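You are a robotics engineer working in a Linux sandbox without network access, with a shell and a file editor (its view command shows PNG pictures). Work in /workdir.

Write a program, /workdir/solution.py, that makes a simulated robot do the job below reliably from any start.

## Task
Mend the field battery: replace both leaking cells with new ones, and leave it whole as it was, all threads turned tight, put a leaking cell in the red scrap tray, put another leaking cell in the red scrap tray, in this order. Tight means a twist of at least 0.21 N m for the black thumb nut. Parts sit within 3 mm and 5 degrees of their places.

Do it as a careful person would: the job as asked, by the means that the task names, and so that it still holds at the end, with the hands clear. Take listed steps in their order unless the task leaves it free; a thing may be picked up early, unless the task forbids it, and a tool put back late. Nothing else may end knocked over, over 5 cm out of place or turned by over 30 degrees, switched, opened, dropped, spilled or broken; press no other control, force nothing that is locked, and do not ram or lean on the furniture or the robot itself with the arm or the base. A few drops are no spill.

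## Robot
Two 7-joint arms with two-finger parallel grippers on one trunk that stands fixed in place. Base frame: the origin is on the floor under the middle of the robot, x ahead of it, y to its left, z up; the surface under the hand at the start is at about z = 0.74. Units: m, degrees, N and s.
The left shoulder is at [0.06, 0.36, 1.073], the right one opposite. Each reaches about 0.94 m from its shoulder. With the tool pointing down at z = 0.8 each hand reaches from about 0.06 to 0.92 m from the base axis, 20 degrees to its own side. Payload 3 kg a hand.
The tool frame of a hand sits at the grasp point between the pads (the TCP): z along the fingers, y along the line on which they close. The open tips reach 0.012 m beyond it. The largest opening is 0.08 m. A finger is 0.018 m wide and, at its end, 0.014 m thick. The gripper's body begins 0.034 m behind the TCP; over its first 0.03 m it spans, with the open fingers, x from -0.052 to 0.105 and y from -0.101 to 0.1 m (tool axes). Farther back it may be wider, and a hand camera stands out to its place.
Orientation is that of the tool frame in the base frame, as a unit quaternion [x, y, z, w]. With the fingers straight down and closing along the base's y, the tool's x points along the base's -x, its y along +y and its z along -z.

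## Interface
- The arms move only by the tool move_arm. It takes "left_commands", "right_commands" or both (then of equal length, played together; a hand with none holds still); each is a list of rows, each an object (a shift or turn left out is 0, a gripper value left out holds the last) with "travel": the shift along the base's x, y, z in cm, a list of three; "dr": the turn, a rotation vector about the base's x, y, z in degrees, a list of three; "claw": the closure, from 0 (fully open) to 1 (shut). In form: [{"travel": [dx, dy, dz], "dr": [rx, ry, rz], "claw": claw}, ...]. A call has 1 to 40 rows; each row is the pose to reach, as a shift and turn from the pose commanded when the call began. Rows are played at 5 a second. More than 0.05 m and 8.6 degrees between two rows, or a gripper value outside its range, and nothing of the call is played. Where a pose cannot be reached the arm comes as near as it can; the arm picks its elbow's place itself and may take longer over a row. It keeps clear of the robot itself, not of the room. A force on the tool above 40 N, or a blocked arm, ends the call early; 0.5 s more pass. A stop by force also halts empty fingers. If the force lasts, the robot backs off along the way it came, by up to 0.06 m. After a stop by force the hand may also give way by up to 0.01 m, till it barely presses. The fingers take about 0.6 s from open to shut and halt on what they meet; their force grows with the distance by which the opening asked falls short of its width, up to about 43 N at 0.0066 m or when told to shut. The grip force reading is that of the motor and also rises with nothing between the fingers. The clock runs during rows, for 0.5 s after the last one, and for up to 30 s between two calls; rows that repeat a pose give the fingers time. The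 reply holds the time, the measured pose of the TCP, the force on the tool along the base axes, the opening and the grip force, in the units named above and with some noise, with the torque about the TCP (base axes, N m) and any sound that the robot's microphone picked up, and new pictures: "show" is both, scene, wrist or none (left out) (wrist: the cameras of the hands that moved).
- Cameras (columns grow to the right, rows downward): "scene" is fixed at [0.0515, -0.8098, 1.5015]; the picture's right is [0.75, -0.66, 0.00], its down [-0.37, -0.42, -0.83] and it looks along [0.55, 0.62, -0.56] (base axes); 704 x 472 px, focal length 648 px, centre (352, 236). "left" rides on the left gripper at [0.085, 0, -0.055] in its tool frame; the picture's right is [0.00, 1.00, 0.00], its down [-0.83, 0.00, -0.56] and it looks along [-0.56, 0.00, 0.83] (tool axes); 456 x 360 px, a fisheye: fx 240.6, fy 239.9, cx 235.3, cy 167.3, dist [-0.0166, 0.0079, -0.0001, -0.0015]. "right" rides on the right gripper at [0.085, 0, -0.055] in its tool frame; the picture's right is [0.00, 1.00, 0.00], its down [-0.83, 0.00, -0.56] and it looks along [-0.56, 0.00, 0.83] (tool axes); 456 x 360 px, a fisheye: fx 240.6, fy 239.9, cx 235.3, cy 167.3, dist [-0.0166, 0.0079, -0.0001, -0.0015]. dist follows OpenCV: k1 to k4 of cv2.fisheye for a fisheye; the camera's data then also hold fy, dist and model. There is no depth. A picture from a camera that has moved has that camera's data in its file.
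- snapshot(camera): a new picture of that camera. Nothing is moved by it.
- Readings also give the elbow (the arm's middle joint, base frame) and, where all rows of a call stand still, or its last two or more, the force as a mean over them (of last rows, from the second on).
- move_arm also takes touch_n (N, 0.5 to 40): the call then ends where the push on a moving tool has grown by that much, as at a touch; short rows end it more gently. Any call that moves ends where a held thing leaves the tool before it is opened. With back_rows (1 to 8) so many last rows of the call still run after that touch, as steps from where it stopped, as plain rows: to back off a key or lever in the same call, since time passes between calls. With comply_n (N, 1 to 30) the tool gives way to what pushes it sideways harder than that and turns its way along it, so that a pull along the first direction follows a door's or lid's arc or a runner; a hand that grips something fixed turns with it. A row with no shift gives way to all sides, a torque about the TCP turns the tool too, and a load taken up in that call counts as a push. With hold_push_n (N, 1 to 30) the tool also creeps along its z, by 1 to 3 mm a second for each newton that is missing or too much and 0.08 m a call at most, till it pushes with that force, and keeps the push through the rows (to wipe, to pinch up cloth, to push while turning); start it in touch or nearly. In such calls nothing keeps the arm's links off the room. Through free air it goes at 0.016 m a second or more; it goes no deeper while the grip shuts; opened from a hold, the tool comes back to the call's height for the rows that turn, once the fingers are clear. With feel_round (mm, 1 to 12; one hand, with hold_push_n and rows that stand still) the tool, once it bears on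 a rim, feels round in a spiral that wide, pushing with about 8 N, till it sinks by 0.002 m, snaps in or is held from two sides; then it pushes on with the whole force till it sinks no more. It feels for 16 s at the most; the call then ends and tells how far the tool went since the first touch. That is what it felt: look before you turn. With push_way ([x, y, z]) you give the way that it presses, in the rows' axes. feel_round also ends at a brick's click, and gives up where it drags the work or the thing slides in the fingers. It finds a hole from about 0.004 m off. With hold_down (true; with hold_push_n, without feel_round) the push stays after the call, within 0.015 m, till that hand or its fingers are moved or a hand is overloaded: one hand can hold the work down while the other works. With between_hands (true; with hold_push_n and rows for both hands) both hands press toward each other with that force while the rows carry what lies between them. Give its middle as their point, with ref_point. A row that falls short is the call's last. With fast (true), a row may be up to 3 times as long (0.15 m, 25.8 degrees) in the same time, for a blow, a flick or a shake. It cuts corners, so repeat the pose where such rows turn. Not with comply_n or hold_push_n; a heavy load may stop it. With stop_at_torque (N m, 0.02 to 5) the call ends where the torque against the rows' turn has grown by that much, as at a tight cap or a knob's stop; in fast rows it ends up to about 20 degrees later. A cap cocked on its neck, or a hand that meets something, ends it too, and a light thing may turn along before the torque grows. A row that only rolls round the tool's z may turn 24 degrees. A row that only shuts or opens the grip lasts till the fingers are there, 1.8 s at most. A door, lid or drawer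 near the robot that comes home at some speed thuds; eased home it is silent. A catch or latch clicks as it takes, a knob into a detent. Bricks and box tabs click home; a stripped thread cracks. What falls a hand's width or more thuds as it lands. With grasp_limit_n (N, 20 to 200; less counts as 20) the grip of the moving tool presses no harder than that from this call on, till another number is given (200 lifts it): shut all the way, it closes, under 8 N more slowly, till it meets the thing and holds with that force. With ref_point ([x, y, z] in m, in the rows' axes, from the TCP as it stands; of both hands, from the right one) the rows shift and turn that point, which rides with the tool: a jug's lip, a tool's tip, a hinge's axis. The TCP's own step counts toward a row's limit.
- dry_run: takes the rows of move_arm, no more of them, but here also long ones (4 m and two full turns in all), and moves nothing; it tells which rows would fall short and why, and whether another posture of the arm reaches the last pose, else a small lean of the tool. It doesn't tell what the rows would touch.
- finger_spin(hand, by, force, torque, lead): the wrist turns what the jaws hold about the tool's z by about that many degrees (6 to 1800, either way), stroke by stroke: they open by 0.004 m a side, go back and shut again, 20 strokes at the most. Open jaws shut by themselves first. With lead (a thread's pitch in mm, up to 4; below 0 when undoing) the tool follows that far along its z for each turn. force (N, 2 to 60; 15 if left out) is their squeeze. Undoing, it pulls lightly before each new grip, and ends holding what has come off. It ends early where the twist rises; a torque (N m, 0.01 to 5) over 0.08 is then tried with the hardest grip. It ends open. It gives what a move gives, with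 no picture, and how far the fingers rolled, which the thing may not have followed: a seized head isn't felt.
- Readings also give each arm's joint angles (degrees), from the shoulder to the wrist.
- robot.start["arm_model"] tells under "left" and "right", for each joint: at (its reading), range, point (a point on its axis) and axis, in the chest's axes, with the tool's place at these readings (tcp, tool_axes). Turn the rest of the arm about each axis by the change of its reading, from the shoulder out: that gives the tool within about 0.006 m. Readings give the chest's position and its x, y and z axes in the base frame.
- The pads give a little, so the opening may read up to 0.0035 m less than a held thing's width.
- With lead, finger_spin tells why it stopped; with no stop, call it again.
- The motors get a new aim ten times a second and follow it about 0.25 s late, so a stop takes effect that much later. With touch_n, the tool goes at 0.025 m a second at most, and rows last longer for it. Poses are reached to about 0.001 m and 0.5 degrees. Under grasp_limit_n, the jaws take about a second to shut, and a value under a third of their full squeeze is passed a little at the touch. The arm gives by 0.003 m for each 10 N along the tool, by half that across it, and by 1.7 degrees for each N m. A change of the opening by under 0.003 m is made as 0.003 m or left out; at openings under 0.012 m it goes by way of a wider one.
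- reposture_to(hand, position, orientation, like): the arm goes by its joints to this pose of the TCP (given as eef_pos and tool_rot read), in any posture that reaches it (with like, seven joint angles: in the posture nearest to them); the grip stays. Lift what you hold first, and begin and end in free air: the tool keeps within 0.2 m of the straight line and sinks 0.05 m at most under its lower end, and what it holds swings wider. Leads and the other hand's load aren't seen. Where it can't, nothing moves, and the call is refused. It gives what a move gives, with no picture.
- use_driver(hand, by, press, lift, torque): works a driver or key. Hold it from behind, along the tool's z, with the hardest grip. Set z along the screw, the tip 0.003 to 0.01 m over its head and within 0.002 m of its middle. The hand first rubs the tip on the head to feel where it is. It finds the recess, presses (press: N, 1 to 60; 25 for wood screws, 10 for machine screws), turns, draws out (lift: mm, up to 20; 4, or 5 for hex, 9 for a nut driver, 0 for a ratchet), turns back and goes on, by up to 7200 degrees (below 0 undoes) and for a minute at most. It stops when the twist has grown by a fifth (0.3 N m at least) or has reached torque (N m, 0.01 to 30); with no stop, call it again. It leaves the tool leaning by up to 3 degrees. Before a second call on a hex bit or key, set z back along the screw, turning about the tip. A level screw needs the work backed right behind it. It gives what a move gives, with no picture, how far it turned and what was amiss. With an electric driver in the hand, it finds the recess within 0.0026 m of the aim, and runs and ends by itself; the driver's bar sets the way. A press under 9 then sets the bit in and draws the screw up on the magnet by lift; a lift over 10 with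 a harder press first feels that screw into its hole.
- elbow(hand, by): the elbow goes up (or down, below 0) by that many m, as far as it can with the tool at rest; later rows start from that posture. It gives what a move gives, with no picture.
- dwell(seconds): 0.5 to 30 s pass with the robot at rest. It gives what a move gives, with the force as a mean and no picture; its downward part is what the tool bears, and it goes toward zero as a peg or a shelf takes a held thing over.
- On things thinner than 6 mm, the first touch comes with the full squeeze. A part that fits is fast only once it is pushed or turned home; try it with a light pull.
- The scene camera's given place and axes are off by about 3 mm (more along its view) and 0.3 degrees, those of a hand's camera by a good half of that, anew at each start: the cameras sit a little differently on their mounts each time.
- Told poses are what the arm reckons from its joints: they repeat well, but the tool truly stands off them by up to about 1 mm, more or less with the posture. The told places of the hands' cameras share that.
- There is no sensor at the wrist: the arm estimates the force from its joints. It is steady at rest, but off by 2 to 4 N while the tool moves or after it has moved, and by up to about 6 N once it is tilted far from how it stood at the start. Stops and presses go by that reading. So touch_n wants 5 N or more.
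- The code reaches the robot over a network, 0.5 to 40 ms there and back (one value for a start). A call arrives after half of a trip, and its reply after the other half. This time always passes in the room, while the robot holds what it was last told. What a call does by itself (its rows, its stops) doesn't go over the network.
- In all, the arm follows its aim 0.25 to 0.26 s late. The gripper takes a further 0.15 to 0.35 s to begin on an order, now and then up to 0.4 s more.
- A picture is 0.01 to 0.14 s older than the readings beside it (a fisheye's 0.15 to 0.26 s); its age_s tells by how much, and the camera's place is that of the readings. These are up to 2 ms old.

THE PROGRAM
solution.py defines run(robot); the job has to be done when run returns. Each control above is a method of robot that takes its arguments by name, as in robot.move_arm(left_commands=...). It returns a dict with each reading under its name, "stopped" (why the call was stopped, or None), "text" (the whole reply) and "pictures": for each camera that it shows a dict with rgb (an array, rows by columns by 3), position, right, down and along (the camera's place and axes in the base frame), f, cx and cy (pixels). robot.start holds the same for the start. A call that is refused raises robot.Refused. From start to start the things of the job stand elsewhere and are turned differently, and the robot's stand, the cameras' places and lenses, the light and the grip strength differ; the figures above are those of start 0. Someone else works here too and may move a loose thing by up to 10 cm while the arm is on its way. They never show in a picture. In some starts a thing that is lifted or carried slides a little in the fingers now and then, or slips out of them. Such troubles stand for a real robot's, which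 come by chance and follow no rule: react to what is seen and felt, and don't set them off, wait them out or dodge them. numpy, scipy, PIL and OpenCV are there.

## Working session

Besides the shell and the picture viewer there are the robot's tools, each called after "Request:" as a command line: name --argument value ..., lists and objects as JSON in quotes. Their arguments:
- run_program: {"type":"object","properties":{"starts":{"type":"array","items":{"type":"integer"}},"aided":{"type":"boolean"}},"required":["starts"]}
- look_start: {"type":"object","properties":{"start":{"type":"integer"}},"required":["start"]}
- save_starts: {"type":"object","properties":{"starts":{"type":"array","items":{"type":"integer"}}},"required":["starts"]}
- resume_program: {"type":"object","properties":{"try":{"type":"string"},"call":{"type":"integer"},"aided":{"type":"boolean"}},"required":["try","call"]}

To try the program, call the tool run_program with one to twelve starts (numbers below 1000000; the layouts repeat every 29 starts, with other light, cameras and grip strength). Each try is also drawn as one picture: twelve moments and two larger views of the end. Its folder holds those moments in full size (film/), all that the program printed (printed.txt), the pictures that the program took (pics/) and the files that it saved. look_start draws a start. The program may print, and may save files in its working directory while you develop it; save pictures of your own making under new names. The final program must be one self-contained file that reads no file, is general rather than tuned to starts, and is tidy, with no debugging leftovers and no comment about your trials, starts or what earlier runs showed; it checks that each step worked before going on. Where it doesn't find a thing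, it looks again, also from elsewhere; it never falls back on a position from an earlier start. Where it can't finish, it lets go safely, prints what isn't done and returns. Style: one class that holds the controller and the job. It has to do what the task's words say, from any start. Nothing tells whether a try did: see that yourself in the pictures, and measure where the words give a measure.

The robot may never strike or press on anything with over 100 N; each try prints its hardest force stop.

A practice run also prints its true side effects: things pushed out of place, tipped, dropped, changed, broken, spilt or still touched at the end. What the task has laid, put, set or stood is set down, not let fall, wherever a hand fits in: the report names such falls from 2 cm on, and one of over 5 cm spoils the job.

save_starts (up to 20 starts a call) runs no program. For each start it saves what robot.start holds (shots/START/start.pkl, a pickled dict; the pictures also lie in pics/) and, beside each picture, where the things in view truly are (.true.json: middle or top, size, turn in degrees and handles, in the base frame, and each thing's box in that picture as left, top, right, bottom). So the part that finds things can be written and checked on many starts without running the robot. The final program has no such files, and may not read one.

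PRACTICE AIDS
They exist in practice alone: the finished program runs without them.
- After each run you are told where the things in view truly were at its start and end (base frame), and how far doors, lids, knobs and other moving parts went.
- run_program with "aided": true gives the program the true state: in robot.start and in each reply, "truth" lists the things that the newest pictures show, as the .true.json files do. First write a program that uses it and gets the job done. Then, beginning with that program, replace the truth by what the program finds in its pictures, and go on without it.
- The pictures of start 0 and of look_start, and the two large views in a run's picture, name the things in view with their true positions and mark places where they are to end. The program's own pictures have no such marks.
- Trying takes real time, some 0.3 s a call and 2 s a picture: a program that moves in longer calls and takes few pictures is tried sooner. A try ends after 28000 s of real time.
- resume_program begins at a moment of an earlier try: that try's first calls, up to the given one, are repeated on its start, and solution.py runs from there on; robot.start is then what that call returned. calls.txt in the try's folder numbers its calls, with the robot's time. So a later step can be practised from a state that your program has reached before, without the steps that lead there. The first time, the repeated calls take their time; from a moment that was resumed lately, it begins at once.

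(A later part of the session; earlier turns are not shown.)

```bash
cd /workdir && ls && cat build.sh && wc -l src/*.py && cmp solution.py solution_058.py && echo same
```

```text
__pycache__
att.py
base.py
build.sh
cand.py
cases.pkl
crop.py
dev.py
dr.py
e.py
ed.py
exp1.py
lg.sh
mkres.py
mont.py
mont2.py
nat.py
nz.py
nz2.py
ov.py
pics
pol.py
pol2.py
pol3.py
probe.py
probe118.py
probe_series.py
runs
shots
sm.py
solution.py
solution_042.py
solution_044.py
solution_047.py
solution_058.py
src
src_018
src_022
src_025
src_040
src_042
src_044
src_047
src_058
start0
t1.py
t10.py
t11.py
t12.py
t13.py
t14.py
t15.py
t16.py
t17.py
t18.py
t19.py
t2.py
t20.py
t21.py
t22.py
t22_0.pkl
t22_1.pkl
t23.py
t23_0.pkl
t23_1.pkl
t24.py
t25.py
t26.py
t27.py
t3.py
t4.py
t5.py
t6.py
t7.py
t8.py
t9.py
tq.py
v
vis.py
x_drop.py
x_exp.py
x_exp_link.py
x_lost.py
x_nut.py
x_probe.py
x_res.py
x_topple.py
x_tq.py
#!/bin/bash
cd /workdir; cat src/[a-y]*.py > solution.py
if [ "$1" = dev ]; then cat src/z_dev.py $2 >> solution.py; fi
python3 -m py_compile solution.py && wc -l solution.py
  120 src/a_head.py
  511 src/b_vision.py
  335 src/c_motion.py
  662 src/d_job.py
  119 src/z_dev.py
 1747 total
same
```

```bash
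cd /workdir && cat src/a_head.py src/c_motion.py
```

```text
"""Mends the field battery: swaps its two leaking cells for new ones and scraps them."""
from itertools import product
from types import SimpleNamespace

import cv2
import numpy as np
from scipy import ndimage
from scipy.spatial import cKDTree
from scipy.spatial.transform import Rotation

BENCH = 0.74
UP = np.array([0.0, 0.0, 1.0])
LEVEL = np.eye(3)
FLIPPED = np.diag([1.0, -1.0, -1.0])
ON_SIDE = np.array([[1.0, 0.0, 0.0], [0.0, 0.0, -1.0], [0.0, 1.0, 0.0]])
ON_PEG_AND_SIDE = Rotation.from_euler("x", 120, degrees=True).as_matrix()
ON_PEG_AND_END = Rotation.from_euler("y", 149, degrees=True).as_matrix()
TOOL_DOWN = np.diag([-1.0, 1.0, -1.0])
SIDES = {"left": 1, "right": -1}

# A solid is an upright prism in its thing's own frame:
# (x, y, half length, half width, corner radius, bottom, top). A cell's z points to its plus end.
STUDS = (-.16, .16)
LINKS = (-.092, 0, .092)
POCKETS = (-.115, -.069, -.023, .023, .069, .115)
BAND = 0.0117           # where a new cell's orange band begins
PEG = 0.017             # width of the peg on a link
PLATE = 0.0126          # thickness of a link
CAN = (0, 0, .0154, .0154, .0154, -.031, .0292)
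SOLIDS = {
    "new cell": [(0, 0, .0167, .0167, .0167, *ends) for ends in ((-.0296, BAND), (BAND, .0279))] + [CAN],
    "leaking cell": [(0, 0, .0167, .0167, .0167, -.0296, .0279), CAN],
    "nut": [(0, 0, .0145, .0145, .0145, -.002, .0075), (0, 0, .009, .009, .009, -.0075, -.002)],
    "link": [(0, 0, .0452, .0212, .0125, -.0063, .0063),
             (0, 0, .0085, .0085, .0085, .0065, .027),
             (0, 0, .0067, .0067, .0067, .029, .0295)],
    "bar": [(0, 0, .175, .0149, .007, -.0058, .0058)],
    "holder": [(0, 0, .18, .028, .006, .003, .0324)]
              + [(x, 0, .004, .004, .004, .032, .094) for x in STUDS]
              + [(x, 0, .003, .003, .003, .094, .098) for x in STUDS],
    "tray": [(0, 0, .063, .053, .008, -.017, .0185)],
}
# A mark is a circle on a face: (x, z, radius, the side it faces).
MARKS = {
    "nut": [(0, side * .0075, .004, side) for side in (-1, 1)],
    "link": [(x, .0065, .003, 1) for x in (-.023, .023)],
    "bar": [(x, side * .006, radius, side) for side in (-1, 1)
            for radius, places in ((.0055, STUDS), (.0103, LINKS)) for x in places],
    "holder": [(x, .0324, radius, 1) for x in POCKETS for radius in (.0185, .0225)],
}
# The ways a thing can lie on the bench: (orientation, height of its origin, headings to try).
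ANY_WAY, HALF_WAY = range(0, 360, 15), range(0, 180, 10)
RESTS = {
    "new cell": [(LEVEL, .033, [0]), (FLIPPED, .033, [0]), (ON_SIDE, .0165, ANY_WAY)],
    "leaking cell": [(LEVEL, .0305, [0]), (FLIPPED, .0305, [0]), (ON_SIDE, .0165, HALF_WAY)],
    "nut": [(LEVEL, .0075, [0]), (FLIPPED, .0075, [0]), (ON_SIDE, .0148, ANY_WAY)],
    "link": [(LEVEL, .0065, HALF_WAY), (ON_SIDE, .021, ANY_WAY),
             (ON_PEG_AND_SIDE, .0215, ANY_WAY), (ON_PEG_AND_END, .0287, ANY_WAY)],
    "bar": [(LEVEL, .006, range(0, 180, 3))],
    "holder": [(LEVEL, 0, range(0, 180, 4))],
    "tray": [(LEVEL, .02, HALF_WAY)],
}
# Per part: its width in the fingers, how far above its origin they take it, the height of its
# origin when seated, how far it sinks from where it can first catch on its way there, the tilt
# from which it still rights itself, and the pinches for when it lies on its side:
# (how far along its axis, yaw from that axis, width).
CELL = SimpleNamespace(width=.0328, grasp=.022, seat=.0383, sink=.024, rights=20,
                       lying=[(along, 0, .0328) for along in (-.014, 0, .014)] + [(0, 90, .0605)])
PARTS = {
    "new cell": CELL,
    "leaking cell": CELL,
    "link": SimpleNamespace(width=.0418, grasp=.007, seat=.0675, sink=.013, rights=65, lying=[(.019, 0, PEG)]),
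    "bar": SimpleNamespace(width=.0298, grasp=.0082, seat=.08, sink=.024, rights=55, lying=[(0, 90, .012)]),
    "nut": SimpleNamespace(width=.0293, grasp=.0065, seat=.101, sink=.0045, rights=45, lying=[(.003, 0, .0293)]),
}
PLUS_END_LEAN = 2       # degrees; on its plus end a cell stands safely only if it is let go upright
# How the aim of the bar is varied from try to try: (along the battery, across it, degrees).
NUDGES = np.array([(0, 0, 0), (1, 0, 0), (-1, 0, 0), (0, 0, 1), (0, 0, -1), (0, 1, 0), (0, -1, 0)]) * (.0012, .001, .35)
NUT_HOME = 0.0935       # height of a nut that bears on the bar
THREAD_PITCH = 0.00125
STROKE = 260            # degrees that the wrist turns a nut in one go
TIGHT = 0.3             # N m; leaves a margin over the 0.21 asked for
TRAY_FLOOR = -0.016     # from the tray's origin
TRAY_SPOTS = [(-.027, 0), (.027, 0), *product((-.034, .034), (-.024, .024))]    # for a cell, the best first

SHOULDER = np.array([.06, .36])
REACH = 0.8
SAFE_HEIGHT = BENCH + 0.12      # all on the bench that has to be passed over is lower
WRIST_MIDDLE = {"left": -70, "right": 70}       # the yaw in the middle of each wrist's range
# However the arm is bent, its wrist stays in a cylinder round the tool's z: (radius, where it begins).
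WRIST = (.16, -.155)
# What of the hand comes lowest as it pitches, in the tool frame: the wrist, the body, then the fingertips.
GRIPPER_CORNERS = np.array([(-WRIST[0], 0, WRIST[1]), (WRIST[0], 0, WRIST[1]),
                            (-.054, 0, -.036), (.092, 0, -.032), (.107, 0, -.048),
                            (-.009, 0, .0125), (.009, 0, .0125)])
# Boxes round one half of the gripper's body, its bracket and its camera: (least corner, greatest corner).
GRIPPER_BODY = [[(-.024, -1, -1), (.024, .102, -.034)], [(-.034, -1, -1), (.034, .102, -.047)],
                [(-.054, -1, -1), (.06, .028, -.043)], [(.06, -1, -1), (.106, .035, -.035)]]
OPEN = 0.08
FULL_GRIP = 200
MOST_ROWS = 40
# Where a hand looks over the bench from: (x, y to its own side, z, pitch).
OUTLOOKS = [(.5, .22, 1.08, 20), (.64, .26, 1.02, 0)]
MORE_OUTLOOKS = [(.42, .02, 1.04, 20), (.73, .08, .98, 0), (.7, .42, .98, 0), (.48, .5, 1.04, 20)]

# Colour classes of a pixel, as bits.
BARE, BLUE, GREY, DARK, TAN, WARM, YELLOW, RED = (1 << bit for bit in range(8))
MIRRORED = GREY | DARK | TAN | WARM     # what a shiny face may show
PAINT = {"new cell": BLUE, "leaking cell": WARM, "nut": DARK, "link": YELLOW, "bar": GREY,
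         "holder": DARK | GREY | BLUE | WARM, "tray": RED}
LEAST_PROOF, SURE_PROOF, CLEAR_PROOF, GOOD_PROOF = 0.3, 0.5, 0.57, 0.7
LEAST_VOTES = 10        # points that have to speak for turning a cell's model end for end
PERCHED_DOUBT = 0.08    # a pose that is free in every way has to fit better by this much

# The bench is mapped on this grid of points.
GRID_STEP = 0.008
GRID = np.stack(np.meshgrid(np.arange(.16, 1.05, GRID_STEP), np.arange(-.8, .8, GRID_STEP), BENCH,
                            indexing="ij"), -1)[:, :, 0]


    # ------------------------------------------------------------------ moving the hand at work

    def pose(self):
        return (np.array(self.state[self.hand + "_eef_pos"]),
                Rotation.from_quat(self.state[self.hand + "_tool_rot"]).as_matrix())

    def angles(self):
        """The tool's yaw, pitch and roll from straight down; the wrist joint tells the yaw's full turns."""
        angles = Rotation.from_matrix(self.pose()[1] @ TOOL_DOWN).as_euler("ZYX", degrees=True)
        wrist = SIDES[self.hand] * (self.state[self.hand + "_joint angles"][6] - 20)
        angles[0] += 360 * round((wrist - angles[0]) / 360)
        return angles

    @staticmethod
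    def tool(angles):
        return Rotation.from_euler("ZYX", angles, degrees=True).as_matrix() @ TOOL_DOWN

    def width(self):
        return self.state[self.hand + "_grip_width"]

    def torque(self):
        return self.state[self.hand + "_ft_torque"][2]

    def ask(self, control, **arguments):
        try:
            return getattr(self.robot, control)(**arguments)
        except self.robot.Refused as refusal:
            raise RuntimeError(f"{control} was refused: {refusal}") from None

    def receive(self, reply):
        """Takes in a reply, and notices if the held thing has gone."""
        self.state = reply
        if self.held:
            thing, (tcp, tool) = self.held, self.pose()
            thing.pos, thing.rot = tcp + tool @ self.grip.pos, tool @ self.grip.rot
            if self.width() < self.grip.width - .008 or "held thing" in (reply["stopped"] or ""):
                self.held, thing.astray = None, True
                raise RuntimeError(f"the {thing.kind} slipped out of the fingers")

    def play(self, rows, **options):
        self.receive(self.ask("move_arm", **{self.hand + "_commands": rows}, **options))
        return self.state["stopped"]

    def rows(self, shift, swing, count):
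        """Even steps that shift the tool and change its angles, also by more than half a turn."""
        start, tool = self.angles(), self.pose()[1]
        rows, turn = [], np.zeros(3)
        for share in np.arange(1, count + 1) / count:
            short = Rotation.from_matrix(self.tool(start + swing * share) @ tool.T).as_rotvec(degrees=True)
            long = short * (1 - 360 / max(np.linalg.norm(short), 1))
            turn = min(short, long, key=lambda way: np.linalg.norm(way - turn))
            rows.append({"travel": (100 * shift * share).tolist(), "dr": turn.tolist()})
        return rows

    def go(self, pos, angles=None, touch=None, pace=.005):
        """Moves the tool to a pose. With touch (N) it goes by pace a row, and tells whether it met something."""
        shift, swing = pos - self.pose()[0], np.zeros(3) if angles is None else angles - self.angles()
        count = int(max(np.linalg.norm(shift) / (pace if touch else .04), np.linalg.norm(swing) / 8)) + 1
        if count >= MOST_ROWS:
            return self.go(pos - shift / 2, self.angles() + swing / 2, touch, pace) or self.go(pos, angles, touch, pace)
        rows = self.rows(shift, swing, count)
        if touch:
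            return bool(self.play(rows, touch_n=touch))
        if self.play(rows + rows[-1:]):
            raise RuntimeError(f"the {self.hand} arm was stopped: {self.state['stopped']}")
        return False

    def lift(self, height, **options):
        return self.go(self.pose()[0] + height * UP, **options)

    def twist(self, degrees, rise=0.0):
        """Rolls the downward tool about its own axis, anticlockwise seen from above."""
        count = int(abs(degrees) / 22) + 1
        rows = [{"travel": [0, 0, 100 * rise * k / count], "dr": [0, 0, degrees * k / count]}
                for k in range(1, count + 1)]
        if self.play(rows):
            raise RuntimeError(f"the {self.hand} wrist was stopped: {self.state['stopped']}")

    def open_to(self, opening):
        self.held = None
        self.play([{"claw": float(np.clip(1 - opening / OPEN, 0, 1))}])

    def shut(self, force=FULL_GRIP):
        """Shuts the fingers, and again if a stop by force has halted them short of a firm grip."""
        for _ in range(3):
            if not self.play([{"claw": 1.0}], grasp_limit_n=force):
                return
        raise RuntimeError(f"the {self.hand} fingers were stopped: {self.state['stopped']}")

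    def passing_height(self, pitch=0):
        """The TCP's height at which the hand and what it holds pass over everything on the way to a pitch."""
        points = GRIPPER_CORNERS
        if self.held:
            points = np.r_[points, self.grip.points]
        return SAFE_HEIGHT + self.depth(points, np.linspace(self.angles()[1], pitch, 9)).max()

    def rise(self, pitch=0):
        lack = self.passing_height(pitch) - self.pose()[0][2]
        if lack > .002:
            self.lift(lack)

    def travel(self, pos, angles):
        """Goes over everything to above a place, no lower than it is."""
        self.rise(angles[1])
        self.go(np.array([pos[0], pos[1], max(pos[2], self.passing_height(angles[1]))]), np.array(angles, float))

    def can_reach(self, pos, angles):
        """Whether the arm can travel to above a pose and go down to it."""
        tcp = self.pose()[0]
        above = np.array([pos[0], pos[1], self.passing_height(angles[1])])
        rows = self.rows(above - tcp, angles - self.angles(), 12)
        rows.append({**rows[-1], "travel": (100 * (pos - tcp)).tolist()})
        return "fall short" not in self.ask("dry_run", **{self.hand + "_commands": rows})["text"]

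    def retire(self):
        self.travel((.38, SIDES[self.hand] * .48, 1.02), (0, 0, 0))

    def use(self, hand):
        if self.hand not in (None, hand):
            self.retire()
        self.hand = hand

    def look(self):
        picture = self.ask("snapshot", camera=self.hand)["pictures"][self.hand]
        return self.make_view(picture, self.hand, *self.pose(), self.width())

    # ------------------------------------------------------------------ choosing hands, grasps and places

    @staticmethod
    def stretch(hand, pos):
        return np.linalg.norm(pos[..., :2] - SHOULDER * (1, SIDES[hand]), axis=-1)

    def nearest_hand(self, *places):
        return min(SIDES, key=lambda hand: max(self.stretch(hand, place) for place in places))

    @staticmethod
    def heading(direction):
        return np.degrees(np.arctan2(direction[1], direction[0]))

    def yaws(self, heading=0.0, period=15, span=STROKE):
        """The yaws within a span of the wrist that lie a whole number of periods from a heading."""
        yaws = heading % period + np.arange(-360, 360, period)
        return yaws[np.abs(yaws - WRIST_MIDDLE[self.hand]) <= span / 2]

    def awkwardness(self, yaw):
        """What it costs to turn the wrist to a yaw, in metres of room that it is worth."""
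        return 3e-5 * abs(yaw - self.angles()[0]) + 4e-5 * abs(yaw - WRIST_MIDDLE[self.hand])

    def across_battery(self):
        """The yaw at which the fingers close across the battery, the camera on the hand's own side."""
        return self.yaws(self.heading(self.battery[0].rot[:, 0]), 180, 180)[0]

    def bench_top(self, gaps=14):
        """The bench as mapped, with the gaps filled that things standing on it leave."""
        return ndimage.binary_closing(np.pad(self.bare, 20), iterations=gaps)[20:-20, 20:-20]

    def inland(self):
        """How far each point of the map is from where the bench ends or is hidden."""
        return ndimage.distance_transform_edt(self.bench_top()) * GRID_STEP

    def obstacles(self, but):
        """Points on the known things, and on a slope over what else keeps the bench from being seen."""
        depth = ndimage.distance_transform_edt(~self.bare) * GRID_STEP
        enclosed, behind = self.bench_top(), GRID[..., 0] > self.battery[0].pos[0] + .1
        height = np.minimum(1.4 * depth, np.where(enclosed, .033, .3))
        unknown = (GRID + height[..., None] * UP)[(depth > .015) & (depth < .2) & (enclosed | behind)]
        return np.concatenate([unknown] + [self.surface(thing, .006)[0] for thing in self.things if thing is not but])

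    def clearance(self, obstacles, tcp, angles, opening):
        """The least gap between the obstacles and the hand at a pose."""
        obstacles = obstacles[np.linalg.norm(obstacles[:, :2] - tcp[:2], axis=1) < .3]
        x, y, z = ((obstacles - tcp) @ self.tool(angles)).T
        points, half = np.c_[x, np.abs(y), z], opening / 2
        boxes = np.array(GRIPPER_BODY + [[(-.013, half + .004, -1), (.013, half + .042, -.008)],
                                         [(-.01, half, -1), (.01, half + .016, .012)]])
        gaps = np.maximum(boxes[:, None, 0] - points, points - boxes[:, None, 1]).max(-1)
        to_wrist = np.maximum(np.hypot(x, y) - WRIST[0], z - WRIST[1])[obstacles[:, 2] < SAFE_HEIGHT]
        return min(gaps.min(initial=1.0), to_wrist.min(initial=1.0))

    @staticmethod
    def depth(points, pitches):
        """How far points of the tool frame reach below the TCP at each pitch."""
        angle = np.radians(pitches)
        return (np.outer(points[:, 2], np.cos(angle)) - np.outer(points[:, 0], np.sin(angle))).max(0)

    def grip_on(self, thing, points, tcp, tool, width):
        """How a thing with these surface points sits in a hand, and how that hand best sets it down.

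        pitch brings it as nearly the right way up as the hand's bulk allows, or else lays it on its side;
        tilt is what is left.
        """
        grip = SimpleNamespace(pos=(thing.pos - tcp) @ tool, rot=tool.T @ thing.rot, width=width,
                               points=(points - tcp) @ tool)
        pitches = np.arange(-55, 55, .25)
        upright = -self.depth(grip.rot[None, :, 2], pitches)
        way_up = 1 if self.toppled(thing) else thing.way_up     # a cell stands surer on its flat end
        tilts = np.degrees(np.arccos(np.clip(upright * way_up if way_up else abs(upright), -1, 1)))
        blocked = self.depth(GRIPPER_CORNERS[:-2], pitches) > self.depth(grip.points, pitches)
        stands = tilts < np.where((upright < 0) & ("cell" in thing.kind), PLUS_END_LEAN, PARTS[thing.kind].rights)
        best = np.argmin(np.where(stands, tilts, 90 + abs(tilts - 90)) + .02 * abs(pitches) + 360 * blocked)
        grip.pitch, grip.tilt, grip.stands = pitches[best], tilts[best], stands[best]
        grip.ready = abs(grip.pitch) < 10 and grip.tilt < 6 and width == PARTS[thing.kind].width
        return grip

    def pinches(self, thing):
        """The ways to pinch a thing as it lies: (point, yaws, width)."""
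        part, axis = PARTS[thing.kind], thing.rot[:, 2]
        top = thing.pos + part.grasp * axis * np.sign(axis[2])
        if thing in self.battery and thing.kind != "nut":
            return [(top, [self.across_battery()], part.width)]
        if thing.kind in ("link", "bar") and abs(thing.rot[2, 1]) < .7:
            yaws = self.yaws(self.heading(thing.rot[:, 0]), 180, 350)
            if thing.kind == "link" and axis[2] < 0:    # held near one end, it can be tipped over the other
                return [(thing.pos + along * thing.rot[:, 0] + .004 * UP, yaws, part.width) for along in (-.03, .03)]
            by_peg = [(thing.pos + .022 * axis, self.yaws(), PEG)] if thing.kind == "link" else []
            return [(top, yaws, part.width)] + by_peg
        if thing.kind == "link" and axis[2] < -.25:     # the fingers stand it on its side
            yaws = self.yaws(self.heading(thing.rot[:, 0]), 180, 350)
            return [(thing.pos + along * thing.rot[:, 0] + .012 * UP, yaws, PLATE) for along in (-.024, .024)]
        if abs(axis[2]) > .8:
            return [(top, self.yaws(), part.width)]
        return [(thing.pos + along * axis + .002 * UP, self.yaws(self.heading(axis) + turn, 180, 350), width)
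                for along, turn, width in part.lying]

    def choose_grasp(self, thing):
        """The best grasp within reach: one with room for the hand that lets the thing be carried upright."""
        obstacles, points = self.obstacles(thing), self.surface(thing, .006)[0]
        obstacles = obstacles[np.linalg.norm(obstacles - thing.pos, axis=1) < .3]
        choices = []
        for pitch in sorted(range(-40, 50, 5), key=abs):
            for point, yaws, width in self.pinches(thing):
                for yaw, (higher, spare) in product(yaws, ((0, .024), (0, .012), (.004, .024))):
                    tcp, angles, opening = point + higher * UP, np.array([yaw, pitch, 0]), min(width + spare, OPEN)
                    if tcp[2] - self.depth(GRIPPER_CORNERS, pitch)[0] < BENCH:
                        continue
                    gap = self.clearance(obstacles, tcp, angles, opening)
                    grip = self.grip_on(thing, points, tcp, self.tool(angles), width)
                    failures = sum(np.abs(angles - failed).max() < 12 for failed in self.failed_grasps)
                    merit = (min(gap, .025) + 20 * min(gap, .002) + .02 * (grip.ready - failures)
                             - 1e-3 * max(grip.tilt, 4) - self.awkwardness(yaw)
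                             - 1e-4 * (abs(pitch) + abs(grip.pitch)) - .004 * (spare < .02) - 2 * higher)
                    choices.append(SimpleNamespace(merit=merit, tcp=tcp, angles=angles, opening=opening,
                                                   width=width, gap=gap,
                                                   easy=grip.ready and gap > .004 and not failures))
            if thing in self.battery or any(choice.easy for choice in choices):
                break
        tried = set()
        for choice in sorted(choices, key=lambda choice: -choice.merit):
            way = choice.angles[0], choice.angles[1] // 20
            if way not in tried and len(tried) < 16 and self.can_reach(choice.tcp, choice.angles):
                return choice
            tried.add(way)
        raise RuntimeError(f"the {thing.kind} is out of reach")

    def choose_shove(self, thing):
        """The best stroke of the shut fingers, if any, that gets a thing into the open: (start, way, angles)."""
        obstacles, points = self.obstacles(thing), self.surface(thing, .008)[0]
        obstacles = obstacles[np.linalg.norm(obstacles - thing.pos, axis=1) < .35]
        nearby, inland, choices = cKDTree(obstacles[:, :2]), self.inland(), []
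        for way in (self.yawed(heading)[:, 0] for heading in range(0, 360, 10)):
            rooms = [nearby.query((points + far * way)[:, :2])[0].min() for far in (0, .02, .05, .08)]
            if min(rooms[1:]) < min(rooms[0], .008) or inland[self.cell(thing.pos + .08 * way)] < .12:
                continue
            rear = np.array([*thing.pos[:2], BENCH + .02]) + ((points - thing.pos) @ way).min() * way
            for back, *angles in product((.014, .035), self.yaws(self.heading(way), 45), (0, -25, 25), [0]):
                start = rear - back * way
                gap = min(self.clearance(obstacles, start + far * way, angles, 0) for far in (0, .09))
                if gap > -.003 and self.clearance(points, start, angles, 0) > 0:
                    choices.append((rooms[-1] + 5 * min(gap, .004), start, way, np.array(angles)))
        choices.sort(key=lambda choice: -choice[0])
        return next((choice[1:] for choice in choices[:20] if self.can_reach(choice[1], choice[3])), None)

    def carrying_pose(self, pos, yaw):
        """The tool's place and angles that hold the held thing at a place, as upright as can be."""
        angles = np.array([yaw, self.grip.pitch, 0])
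        return pos - self.tool(angles) @ self.grip.pos, angles

    def landing_pose(self, spot, yaw):
        """The same for the held thing just touching a level surface at a spot."""
        tcp, angles = self.carrying_pose(spot, yaw)
        tcp[2] = spot[2] + self.depth(self.grip.points, angles[1])[0]
        return tcp, angles

    def poses_at(self, spot, yaw):
        """The pose that sets the held thing down and, if it will lie, the slanted one to stand it up from."""
        tcp, angles = self.landing_pose(spot, yaw)
        if self.grip.stands:
            return [(tcp, angles)]
        foot = -self.tool(angles) @ self.grip.rot[:, 2] * (self.held.way_up or 1)
        facing, pitch = (-foot, 45) if self.held.way_up < 0 else (foot, -30)    # the steeper slant leaves no lean
        return [(tcp, angles), (spot + .02 * UP, np.array([self.yaws(self.heading(facing), 360, 360)[0], pitch, 0]))]

    def landing_yaw(self, spot, yaws, obstacles, room):
        """Of these yaws, the handiest at which the hand has room to set its load down at a spot, if any."""
        choices = []
        for yaw in yaws:
            gap = min(self.clearance(obstacles, *pose, self.grip.width + .024) for pose in self.poses_at(spot, yaw))
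            if gap > room:
                choices.append((self.awkwardness(yaw) - min(gap, .025), yaw))
        for _, yaw in sorted(choices):
            if all(self.can_reach(*pose) for pose in self.poses_at(spot, yaw)):
                return yaw
        return None

    def parking_spot(self, goal):
        """The nearest bare place for the held thing that leaves room to take every loose thing again."""
        thing = self.held
        room, inland = ndimage.distance_transform_edt(self.bare) * GRID_STEP, self.inland()
        obstacles, holder = self.obstacles(thing), self.battery[0]
        others = cKDTree(np.concatenate([self.surface(t, .01)[0] for t in self.things if t is not thing]
                                        + self.shunned)[:, :2])
        footprint = (self.surface(thing, .02)[0] - thing.pos)[:, :2]
        low = [t for t in self.things if t.kind in ("nut", "link", "bar") and t not in self.battery + [thing]]
        spots = GRID[::2, ::2][self.bare[::2, ::2]]
        spots = spots[np.maximum(self.stretch(self.hand, spots), self.stretch(self.nearest_hand(goal), spots)) < .72]
        way = np.linalg.norm((spots - thing.pos)[:, :2], axis=1) + np.linalg.norm((spots - goal)[:, :2], axis=1)
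        tall = "cell" in thing.kind
        brink = np.maximum(.16 - inland[self.cell(spots)], 0) * tall      # a cell that is toppled rolls
        spots = spots[np.argsort(way + 3 * brink + .3 * (spots[:, 0] > holder.pos[0] - .08))]
        margin = .07 if tall else .045 if self.grip.ready else .09
        free = .03 if tall or self.grip.ready else .07
        yaws = [self.angles()[0]] if thing.kind in ("link", "bar") and self.grip.ready else self.yaws(period=45)
        for ease in (1, .75, .5):
            for spot in spots:
                rim = spot[:2] + footprint
                cells = self.cell(rim)
                if (room[cells].min() < free * ease or inland[cells].min() < .09 * ease
                        or others.query(rim)[0].min() < margin * ease
                        or tall and any(np.linalg.norm((t.pos - spot)[:2]) < .12 + .03 * ease for t in low)):
                    continue
                yaw = self.landing_yaw(spot, yaws, obstacles, .02 * ease)
                if yaw is not None:
                    return spot, yaw
        raise RuntimeError(f"there is no room to put the {thing.kind} down")
```

```bash
cd /workdir && cat src/d_job.py | head -340
```

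```text
    # ------------------------------------------------------------------ keeping the model true

    def survey(self, outlooks):
        """Pictures of the whole bench, from both hands if they are free."""
        views = []
        for hand in [self.hand] if self.held else sorted(SIDES, key=lambda hand: hand != self.hand):
            self.use(hand)
            if not self.held:
                self.open_to(OPEN)
            for x, y, z, pitch in outlooks:
                self.travel((x, SIDES[hand] * y, z), (0, pitch, 0))
                views.append(self.look())
        self.map_bench(views)
        return views

    def inspect(self, pos):
        """Pictures of a place from all sides."""
        self.use(self.nearest_hand(pos))
        self.open_to(OPEN)
        views = []
        for yaw in sorted(self.yaws(0, 90, 330), reverse=bool(self.angles()[0] > WRIST_MIDDLE[self.hand])):
            above = np.array([*pos[:2], BENCH + .19]) - self.yawed(yaw) @ (.02, 0, 0)
            if self.can_reach(above, np.array([yaw, 0, 0])):
                self.travel(above, (yaw, 0, 0))
                views.append(self.look())
        return views

    def find(self, groups, views):
        """Finds each group in the views, or else in further ones from other places."""
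        looked_further = False
        for group in groups:
            while not self.search(views, group, self.bench_top()):
                if looked_further:
                    raise RuntimeError(f"the {group[0].kind} is nowhere to be seen")
                views, looked_further = views + self.survey(MORE_OUTLOOKS), True
            self.things += [thing for thing in group if thing not in self.things]

    def around(self, pos, radius):
        """The part of the bench near a place where a thing can have got to."""
        return self.bench_top(8) & (np.linalg.norm(GRID[..., :2] - pos[:2], axis=-1) < radius)

    def refit(self, views, group):
        """Fits a group from where it should be and, in doubt, also from beside that. Tells how well it fits."""
        lead, fits = group[0], []
        pos, rot = lead.pos, lead.rot
        for x, y in product((0, -.005, .005), repeat=2):
            self.put(group, pos + (x, y, 0), rot)
            proof = self.proof(views, group, self.slack(lead, .004, 3)) - .05 * bool(fits)
            fits.append((proof, lead.pos, lead.rot))
            if fits[0][0] > SURE_PROOF:
                break
        proof, *pose = max(fits, key=lambda fit: fit[0])
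        self.put(group, *(pose if proof > LEAST_PROOF else (pos, rot)))
        return proof

    def confirm(self, views, group):
        """Fits a group where it should be; in doubt, also looks for a better fit nearby in the newest view."""
        lead, proof = group[0], self.refit(views, group)
        if proof > SURE_PROOF and (lead.perched or not lead.astray):
            return
        to_beat = max(proof + .08, LEAST_PROOF)
        if not self.search(views[-1:], group, self.around(lead.pos, .16), to_beat) and proof < LEAST_PROOF:
            lead.astray = lead.kind in PARTS
            raise RuntimeError(f"the {lead.kind} is not where it was")

    def check_battery(self, view, *parts):
        """Fits the battery as a whole, then the given parts, which have some play, one by one."""
        self.confirm([view], self.battery)
        for part in parts:
            if self.proof([view], [part], self.slack(part, .001, .7)) < LEAST_PROOF:
                raise RuntimeError(f"the {part.kind} is not in its place")

    def note_grip(self, thing, width):
        self.held, self.grip = thing, self.grip_on(thing, self.surface(thing, .004)[0], *self.pose(), width)

    def check_grip(self, view, bumped=False):
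        """Measures how the held thing sits in the fingers, for it may have slid or swung.

        A cell keeps its angle, as does any short thing that was taken upright, and a seeming swing would have it
        set down on its edge. So it is given one only after a bump, or if it does not fit otherwise.
        """
        thing, axes = self.held, self.yawed(self.angles()[0])
        pos, rot, fits = thing.pos, thing.rot, []
        steady = not bumped and ("cell" in thing.kind or self.grip.ready and thing.kind != "bar")
        for swing in (0, 3):
            for slid in (0, .004, .008, .012):
                self.put([thing], pos - slid * UP, rot)
                proof = self.proof([view], [thing], np.array([.0003, .0003, .003, 0, swing, .2]), axes)
                fits.append((proof - 5 * slid - .02 * swing, thing.pos, thing.rot))
            proof, thing.pos, thing.rot = max(fits, key=lambda fit: fit[0])
            if steady and proof > SURE_PROOF:
                break
        self.note_grip(thing, self.grip.width)
        return proof

    def recover(self, thing):
        """After a trouble: frees the hand and finds out where everything is now."""
        scene = thing.pos
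        if self.held:
            self.rise()
            self.park(scene)
        self.open_to(max(self.width(), PARTS[thing.kind].width + .016))
        self.rise()
        views = self.inspect(scene) + self.survey(OUTLOOKS)
        if thing in self.battery:
            self.battery.remove(thing)
        self.things.remove(thing)
        try:
            loose = [other for other in self.things if other not in self.battery and not self.lies_in_tray(other)]
            for group in [self.battery] + [[other] for other in loose]:
                if self.refit(self.nearest_views(views, group[0].pos), group) < LEAST_PROOF:
                    self.search(views, group, self.around(group[0].pos, .16), SURE_PROOF)
        finally:
            self.things.append(thing)
        self.locate(thing, views)
        along, across, _ = np.abs((scene - self.battery[0].pos) @ self.battery[0].rot)
        if not self.parts("bar") and along < .2 + thing.solids[0][2] and across < .1:
            for link in self.parts("link"):
                if link is not thing and not self.locate(link, views):
                    self.knocked_off.append(link)

    def locate(self, part, views):
        """Finds a part that may have fallen, and tells whether it is in its place on the battery."""
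        if part in self.battery:
            self.battery.remove(part)
        seated = self.fit_in_seat(part, views)
        part.astray = not seated
        if seated:
            self.battery.append(part)
        elif not self.search(views, [part], self.around(part.pos, .6), CLEAR_PROOF, near=part.pos):
            views, leaks = views + self.survey(MORE_OUTLOOKS), part.kind == "leaking cell"
            needed = CLEAR_PROOF if leaks else LEAST_PROOF      # the wooden block is much like a leaking cell
            if not (self.search(views, [part], self.around(part.pos, .6), needed, near=part.pos)
                    or leaks and self.fit_in_tray(part)):
                raise RuntimeError(f"the {part.kind} is nowhere to be seen")
        return seated

    def fit_in_seat(self, thing, views):
        """Moves a part into its seat if the views show it there, and tells whether they do."""
        if thing.seat is None or any(part.seat == thing.seat and self.alike(thing, part) for part in self.battery):
            return False
        pos, rot, place = thing.pos, thing.rot, self.seat_place(thing)
        if np.linalg.norm((pos - place)[:2]) < .06:
            thing.perched, fits = True, []
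            for lower in (0, .0075) if thing.kind == "nut" else (0,):
                self.put([thing], place - lower * UP, self.battery[0].rot @ (LEVEL if rot[2, 2] > 0 else FLIPPED))
                proof = self.proof(self.nearest_views(views, place), [thing], self.slack(thing, .002, 2))
                fits.append((proof, thing.pos, thing.rot))
            proof, thing.pos, thing.rot = max(fits, key=lambda fit: fit[0])
            if LEAST_PROOF < proof < GOOD_PROOF:
                self.search(views, [thing], self.around(place, .06), proof - PERCHED_DOUBT / 2, near=place)
            off = thing.pos - place
            if proof > .4 and max(np.linalg.norm(off[:2]), off[2]) < .003 and abs(thing.rot[2, 2]) > .997:
                self.settle(thing, BENCH)
                thing.pos, thing.perched = place + min(off[2], 0) * UP * (thing.kind == "nut"), False
                return True
        self.put([thing], pos, rot)
        return False

    def fit_in_tray(self, cell):
        """Moves a cell into the tray if pictures from all sides show it there, and tells whether they do."""
        views = self.inspect(self.tray.pos)
        self.things.remove(self.tray)       # its solid would hide what lies in it
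        found = self.search(views, [cell], self.in_tray(GRID))
        self.things.append(self.tray)
        return found

    def in_tray(self, points):
        return (np.abs((points - self.tray.pos) @ self.tray.rot) < (.052, .042, .03)).all(-1)

    def lies_in_tray(self, thing):
        return self.toppled(thing) and self.in_tray(thing.pos)

    # ------------------------------------------------------------------ taking and putting

    def stays(self, thing, views, limit):
        """Fits a thing to the views, and tells whether it lies about as it was thought to."""
        pos, rot = thing.pos, thing.rot
        if thing in self.battery:
            self.check_battery(views[-1], thing)
        else:
            self.confirm(views, [thing])
        turned = 0 if self.round_from_above(thing) else np.linalg.norm(thing.rot[:, 0] - rot[:, 0])
        tipped = np.linalg.norm(thing.rot[:, 2] - rot[:, 2])
        return np.linalg.norm(thing.pos - pos) < limit and max(turned, tipped) < .25

    def overlook(self, bar):
        """Finds the bar in a picture that shows both its ends, which those from close by do not."""
        yaw = min(self.yaws(self.heading(bar.rot[:, 1]), 180), key=abs)
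        self.travel(np.array([*bar.pos[:2], BENCH + .2]), (yaw, 0, 0))
        bar.astray = True
        self.confirm([self.look()], [bar])

    def drag(self, bar):
        """Hooks the fingertips into two of the bar's holes and draws it away from what it lies beside."""
        obstacles = self.obstacles(bar)
        offsets = obstacles[obstacles[:, 2] > BENCH + .03] - bar.pos
        way = -bar.rot[:, 1] * np.sign(offsets[np.linalg.norm(offsets, axis=1).argmin()] @ bar.rot[:, 1])
        angles, opening = np.array([self.yaws(self.heading(-way), 360, 360)[0], -22, 0]), LINKS[-1] - .014
        middle = bar.pos + .005 * way - self.tool(angles) @ GRIPPER_CORNERS[-1]
        tcp = max((middle + bar.rot[:, 0] * hole / 2 for hole in LINKS[::2]),
                  key=lambda tcp: self.clearance(obstacles, tcp, angles, opening))
        self.travel(tcp, angles)
        self.open_to(opening)
        self.go(tcp + .012 * UP, angles, touch=8)
        self.lift(-.016, touch=6, pace=.0015)
        self.go(self.pose()[0] + .08 * way, touch=20)
        self.lift(.02)
        bar.pos = bar.pos + .08 * way

    def shove(self, thing, start, way, angles):
        self.travel(start, angles)
        self.open_to(0)
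        if not self.go(start, angles, touch=8):
            self.go(start + .09 * way, touch=10)
            thing.pos = thing.pos + .07 * way
        self.lift(.04, touch=10)

    def make_room(self, thing):
        """Moves a thing that lies too close to others for the fingers, if there is a way to."""
        if thing.kind == "bar" and thing.pos[2] < BENCH + .009:
            self.drag(thing)
        elif self.failed_grasps and thing.pos[2] < BENCH + .035 and (stroke := self.choose_shove(thing)):
            self.shove(thing, *stroke)
        else:
            return
        raise RuntimeError(f"the {thing.kind} had to be moved clear first")

    def reach(self, thing):
        """Brings the open fingers round a thing, after a look from above and another from close by."""
        def approach(above):
            self.failed_grasps = failed + [grasp.angles]
            turn = 0 if self.round_from_above(thing) else self.heading((thing.rot @ rot.T)[:, 0])
            goal = thing.pos + self.yawed(turn) @ (grasp.tcp - pos) + above * UP
            angles = grasp.angles + (turn, 0, 0)
            if above:
                self.go(np.array([*goal[:2], self.pose()[0][2]]), angles)
            if self.go(goal, angles, touch=8) and self.pose()[0][2] > goal[2] + .004:
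                raise RuntimeError(f"something is in the way to the {thing.kind}")

        failed = self.failed_grasps
        if thing.kind == "bar" and thing not in self.battery:
            self.overlook(thing)
        for _ in range(5):
            self.failed_grasps = failed
            self.rise()
            grasp, pos, rot = self.choose_grasp(thing), thing.pos, thing.rot
            if grasp.gap < .002 and thing not in self.battery:
                self.make_room(thing)
            self.travel(grasp.tcp + .06 * UP, grasp.angles)
            self.open_to(grasp.opening)
            views = [self.look()]
            if self.stays(thing, views, .012):
                approach(.028)
                if self.stays(thing, views + [self.look()], .006):
                    break
        else:
            raise RuntimeError(f"the {thing.kind} keeps moving")
        approach(0)
        return grasp

    def take(self, thing):
        grasp = self.reach(thing)
        if thing.kind == "nut" and thing in self.battery:
            self.unscrew(thing)
        self.shut()
        self.hold(thing, grasp.width)

    def hold(self, thing, width):
        """Checks that the shut fingers hold the thing, notes how, and lifts it."""
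        if abs(self.width() - width) > .004:
            raise RuntimeError(f"the fingers missed the {thing.kind}")
        tcp, tool = self.pose()
        closing = tool[:, 1] @ thing.rot
        if abs(closing[2]) > .7 or thing.kind in ("link", "bar") and width == PARTS[thing.kind].width:
            squared = np.round(closing / np.abs(closing).max() * .51)
        else:
            squared = closing * (1, 1, 0)
        thing.rot = thing.rot @ Rotation.align_vectors([closing], [squared])[0].as_matrix()
        thing.pos = thing.pos - tool[:, 1] * ((thing.pos - tcp) @ tool[:, 1])
        self.proof([self.look()], [thing], np.array([.0005, .0003, .0005, 0, 0, .3]), self.yawed(self.angles()[0]))
        thing.astray = thing.perched = False
        self.failed_grasps = []
        self.note_grip(thing, width)
        if thing in self.battery:
            self.battery.remove(thing)
        if self.lift(PARTS[thing.kind].sink + .004, touch=25):
            raise RuntimeError(f"the {thing.kind} does not come free")
        self.rise()

    def let_go(self):
        """Opens the fingers, draws the hand up and takes a picture of what it left."""
        self.open_to(self.grip.width + .016)
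        self.lift(.03)
        return self.look()

    def set_down(self, spot, yaw):
        """Lowers the held thing till it rests on a level surface at a spot, and lets go."""
        thing, (tcp, angles) = self.held, self.landing_pose(spot, yaw)
        touched = self.go(tcp + .008 * UP, angles, touch=8) or self.lift(-.022, touch=6, pace=.0015)
        if not touched or self.pose()[0][2] > tcp[2] + .015:
            self.shunned.append(spot[None])
            raise RuntimeError(f"the {thing.kind} does not come to rest where it should")
        thing.astray = self.grip.tilt > 10
        self.settle(thing, spot[2])
        self.confirm([self.let_go()], [thing])

    def settle(self, thing, floor):
        """Notes that a thing comes to rest on a level surface in the way that is nearest to how it is held."""
        rest, height, _ = min(RESTS[thing.kind], key=lambda rest: abs(rest[0][2, 2] - thing.rot[2, 2]))
        flat = 2 if abs(rest[2, 2]) < .5 else 0
        thing.rot = self.yawed(self.heading(thing.rot[:, flat]) - self.heading(rest[:, flat])) @ rest
        thing.pos = np.array([*thing.pos[:2], floor + height])

    def park(self, goal):
        spot, yaw = self.parking_spot(goal)
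        self.travel(*self.landing_pose(spot, yaw))
        self.check_grip(self.look())
        self.set_down(spot, yaw)

    def seat_place(self, thing):
        """Where a part belongs; a link belongs midway over its two cells."""
        holder = self.battery[0]
        place = holder.pos + holder.rot @ (thing.seat, 0, PARTS[thing.kind].seat)
        cells = [t.pos for t in self.battery if "cell" in t.kind and abs(t.seat - thing.seat) < .03]
        if thing.kind == "link":
            place[:2] = np.mean(cells + [place], 0)[:2]
        return place

    def seat(self):
        """Puts the held part in its place on the battery."""
        thing = self.held
        part, across = PARTS[thing.kind], self.battery[0].rot[:, 1]
        aside = -.07 * across * np.sign(across[0]) * (thing.kind == "bar")    # the bar hides what is right below it

        def aim(above, off=0, turn=0):
            yaw = self.across_battery() + turn
            if thing.kind in ("link", "bar"):
                yaw -= (self.heading(thing.rot[:, 0]) - self.angles()[0] + 90) % 180 - 90
            return self.carrying_pose(self.seat_place(thing) + above * UP + off, yaw)
```

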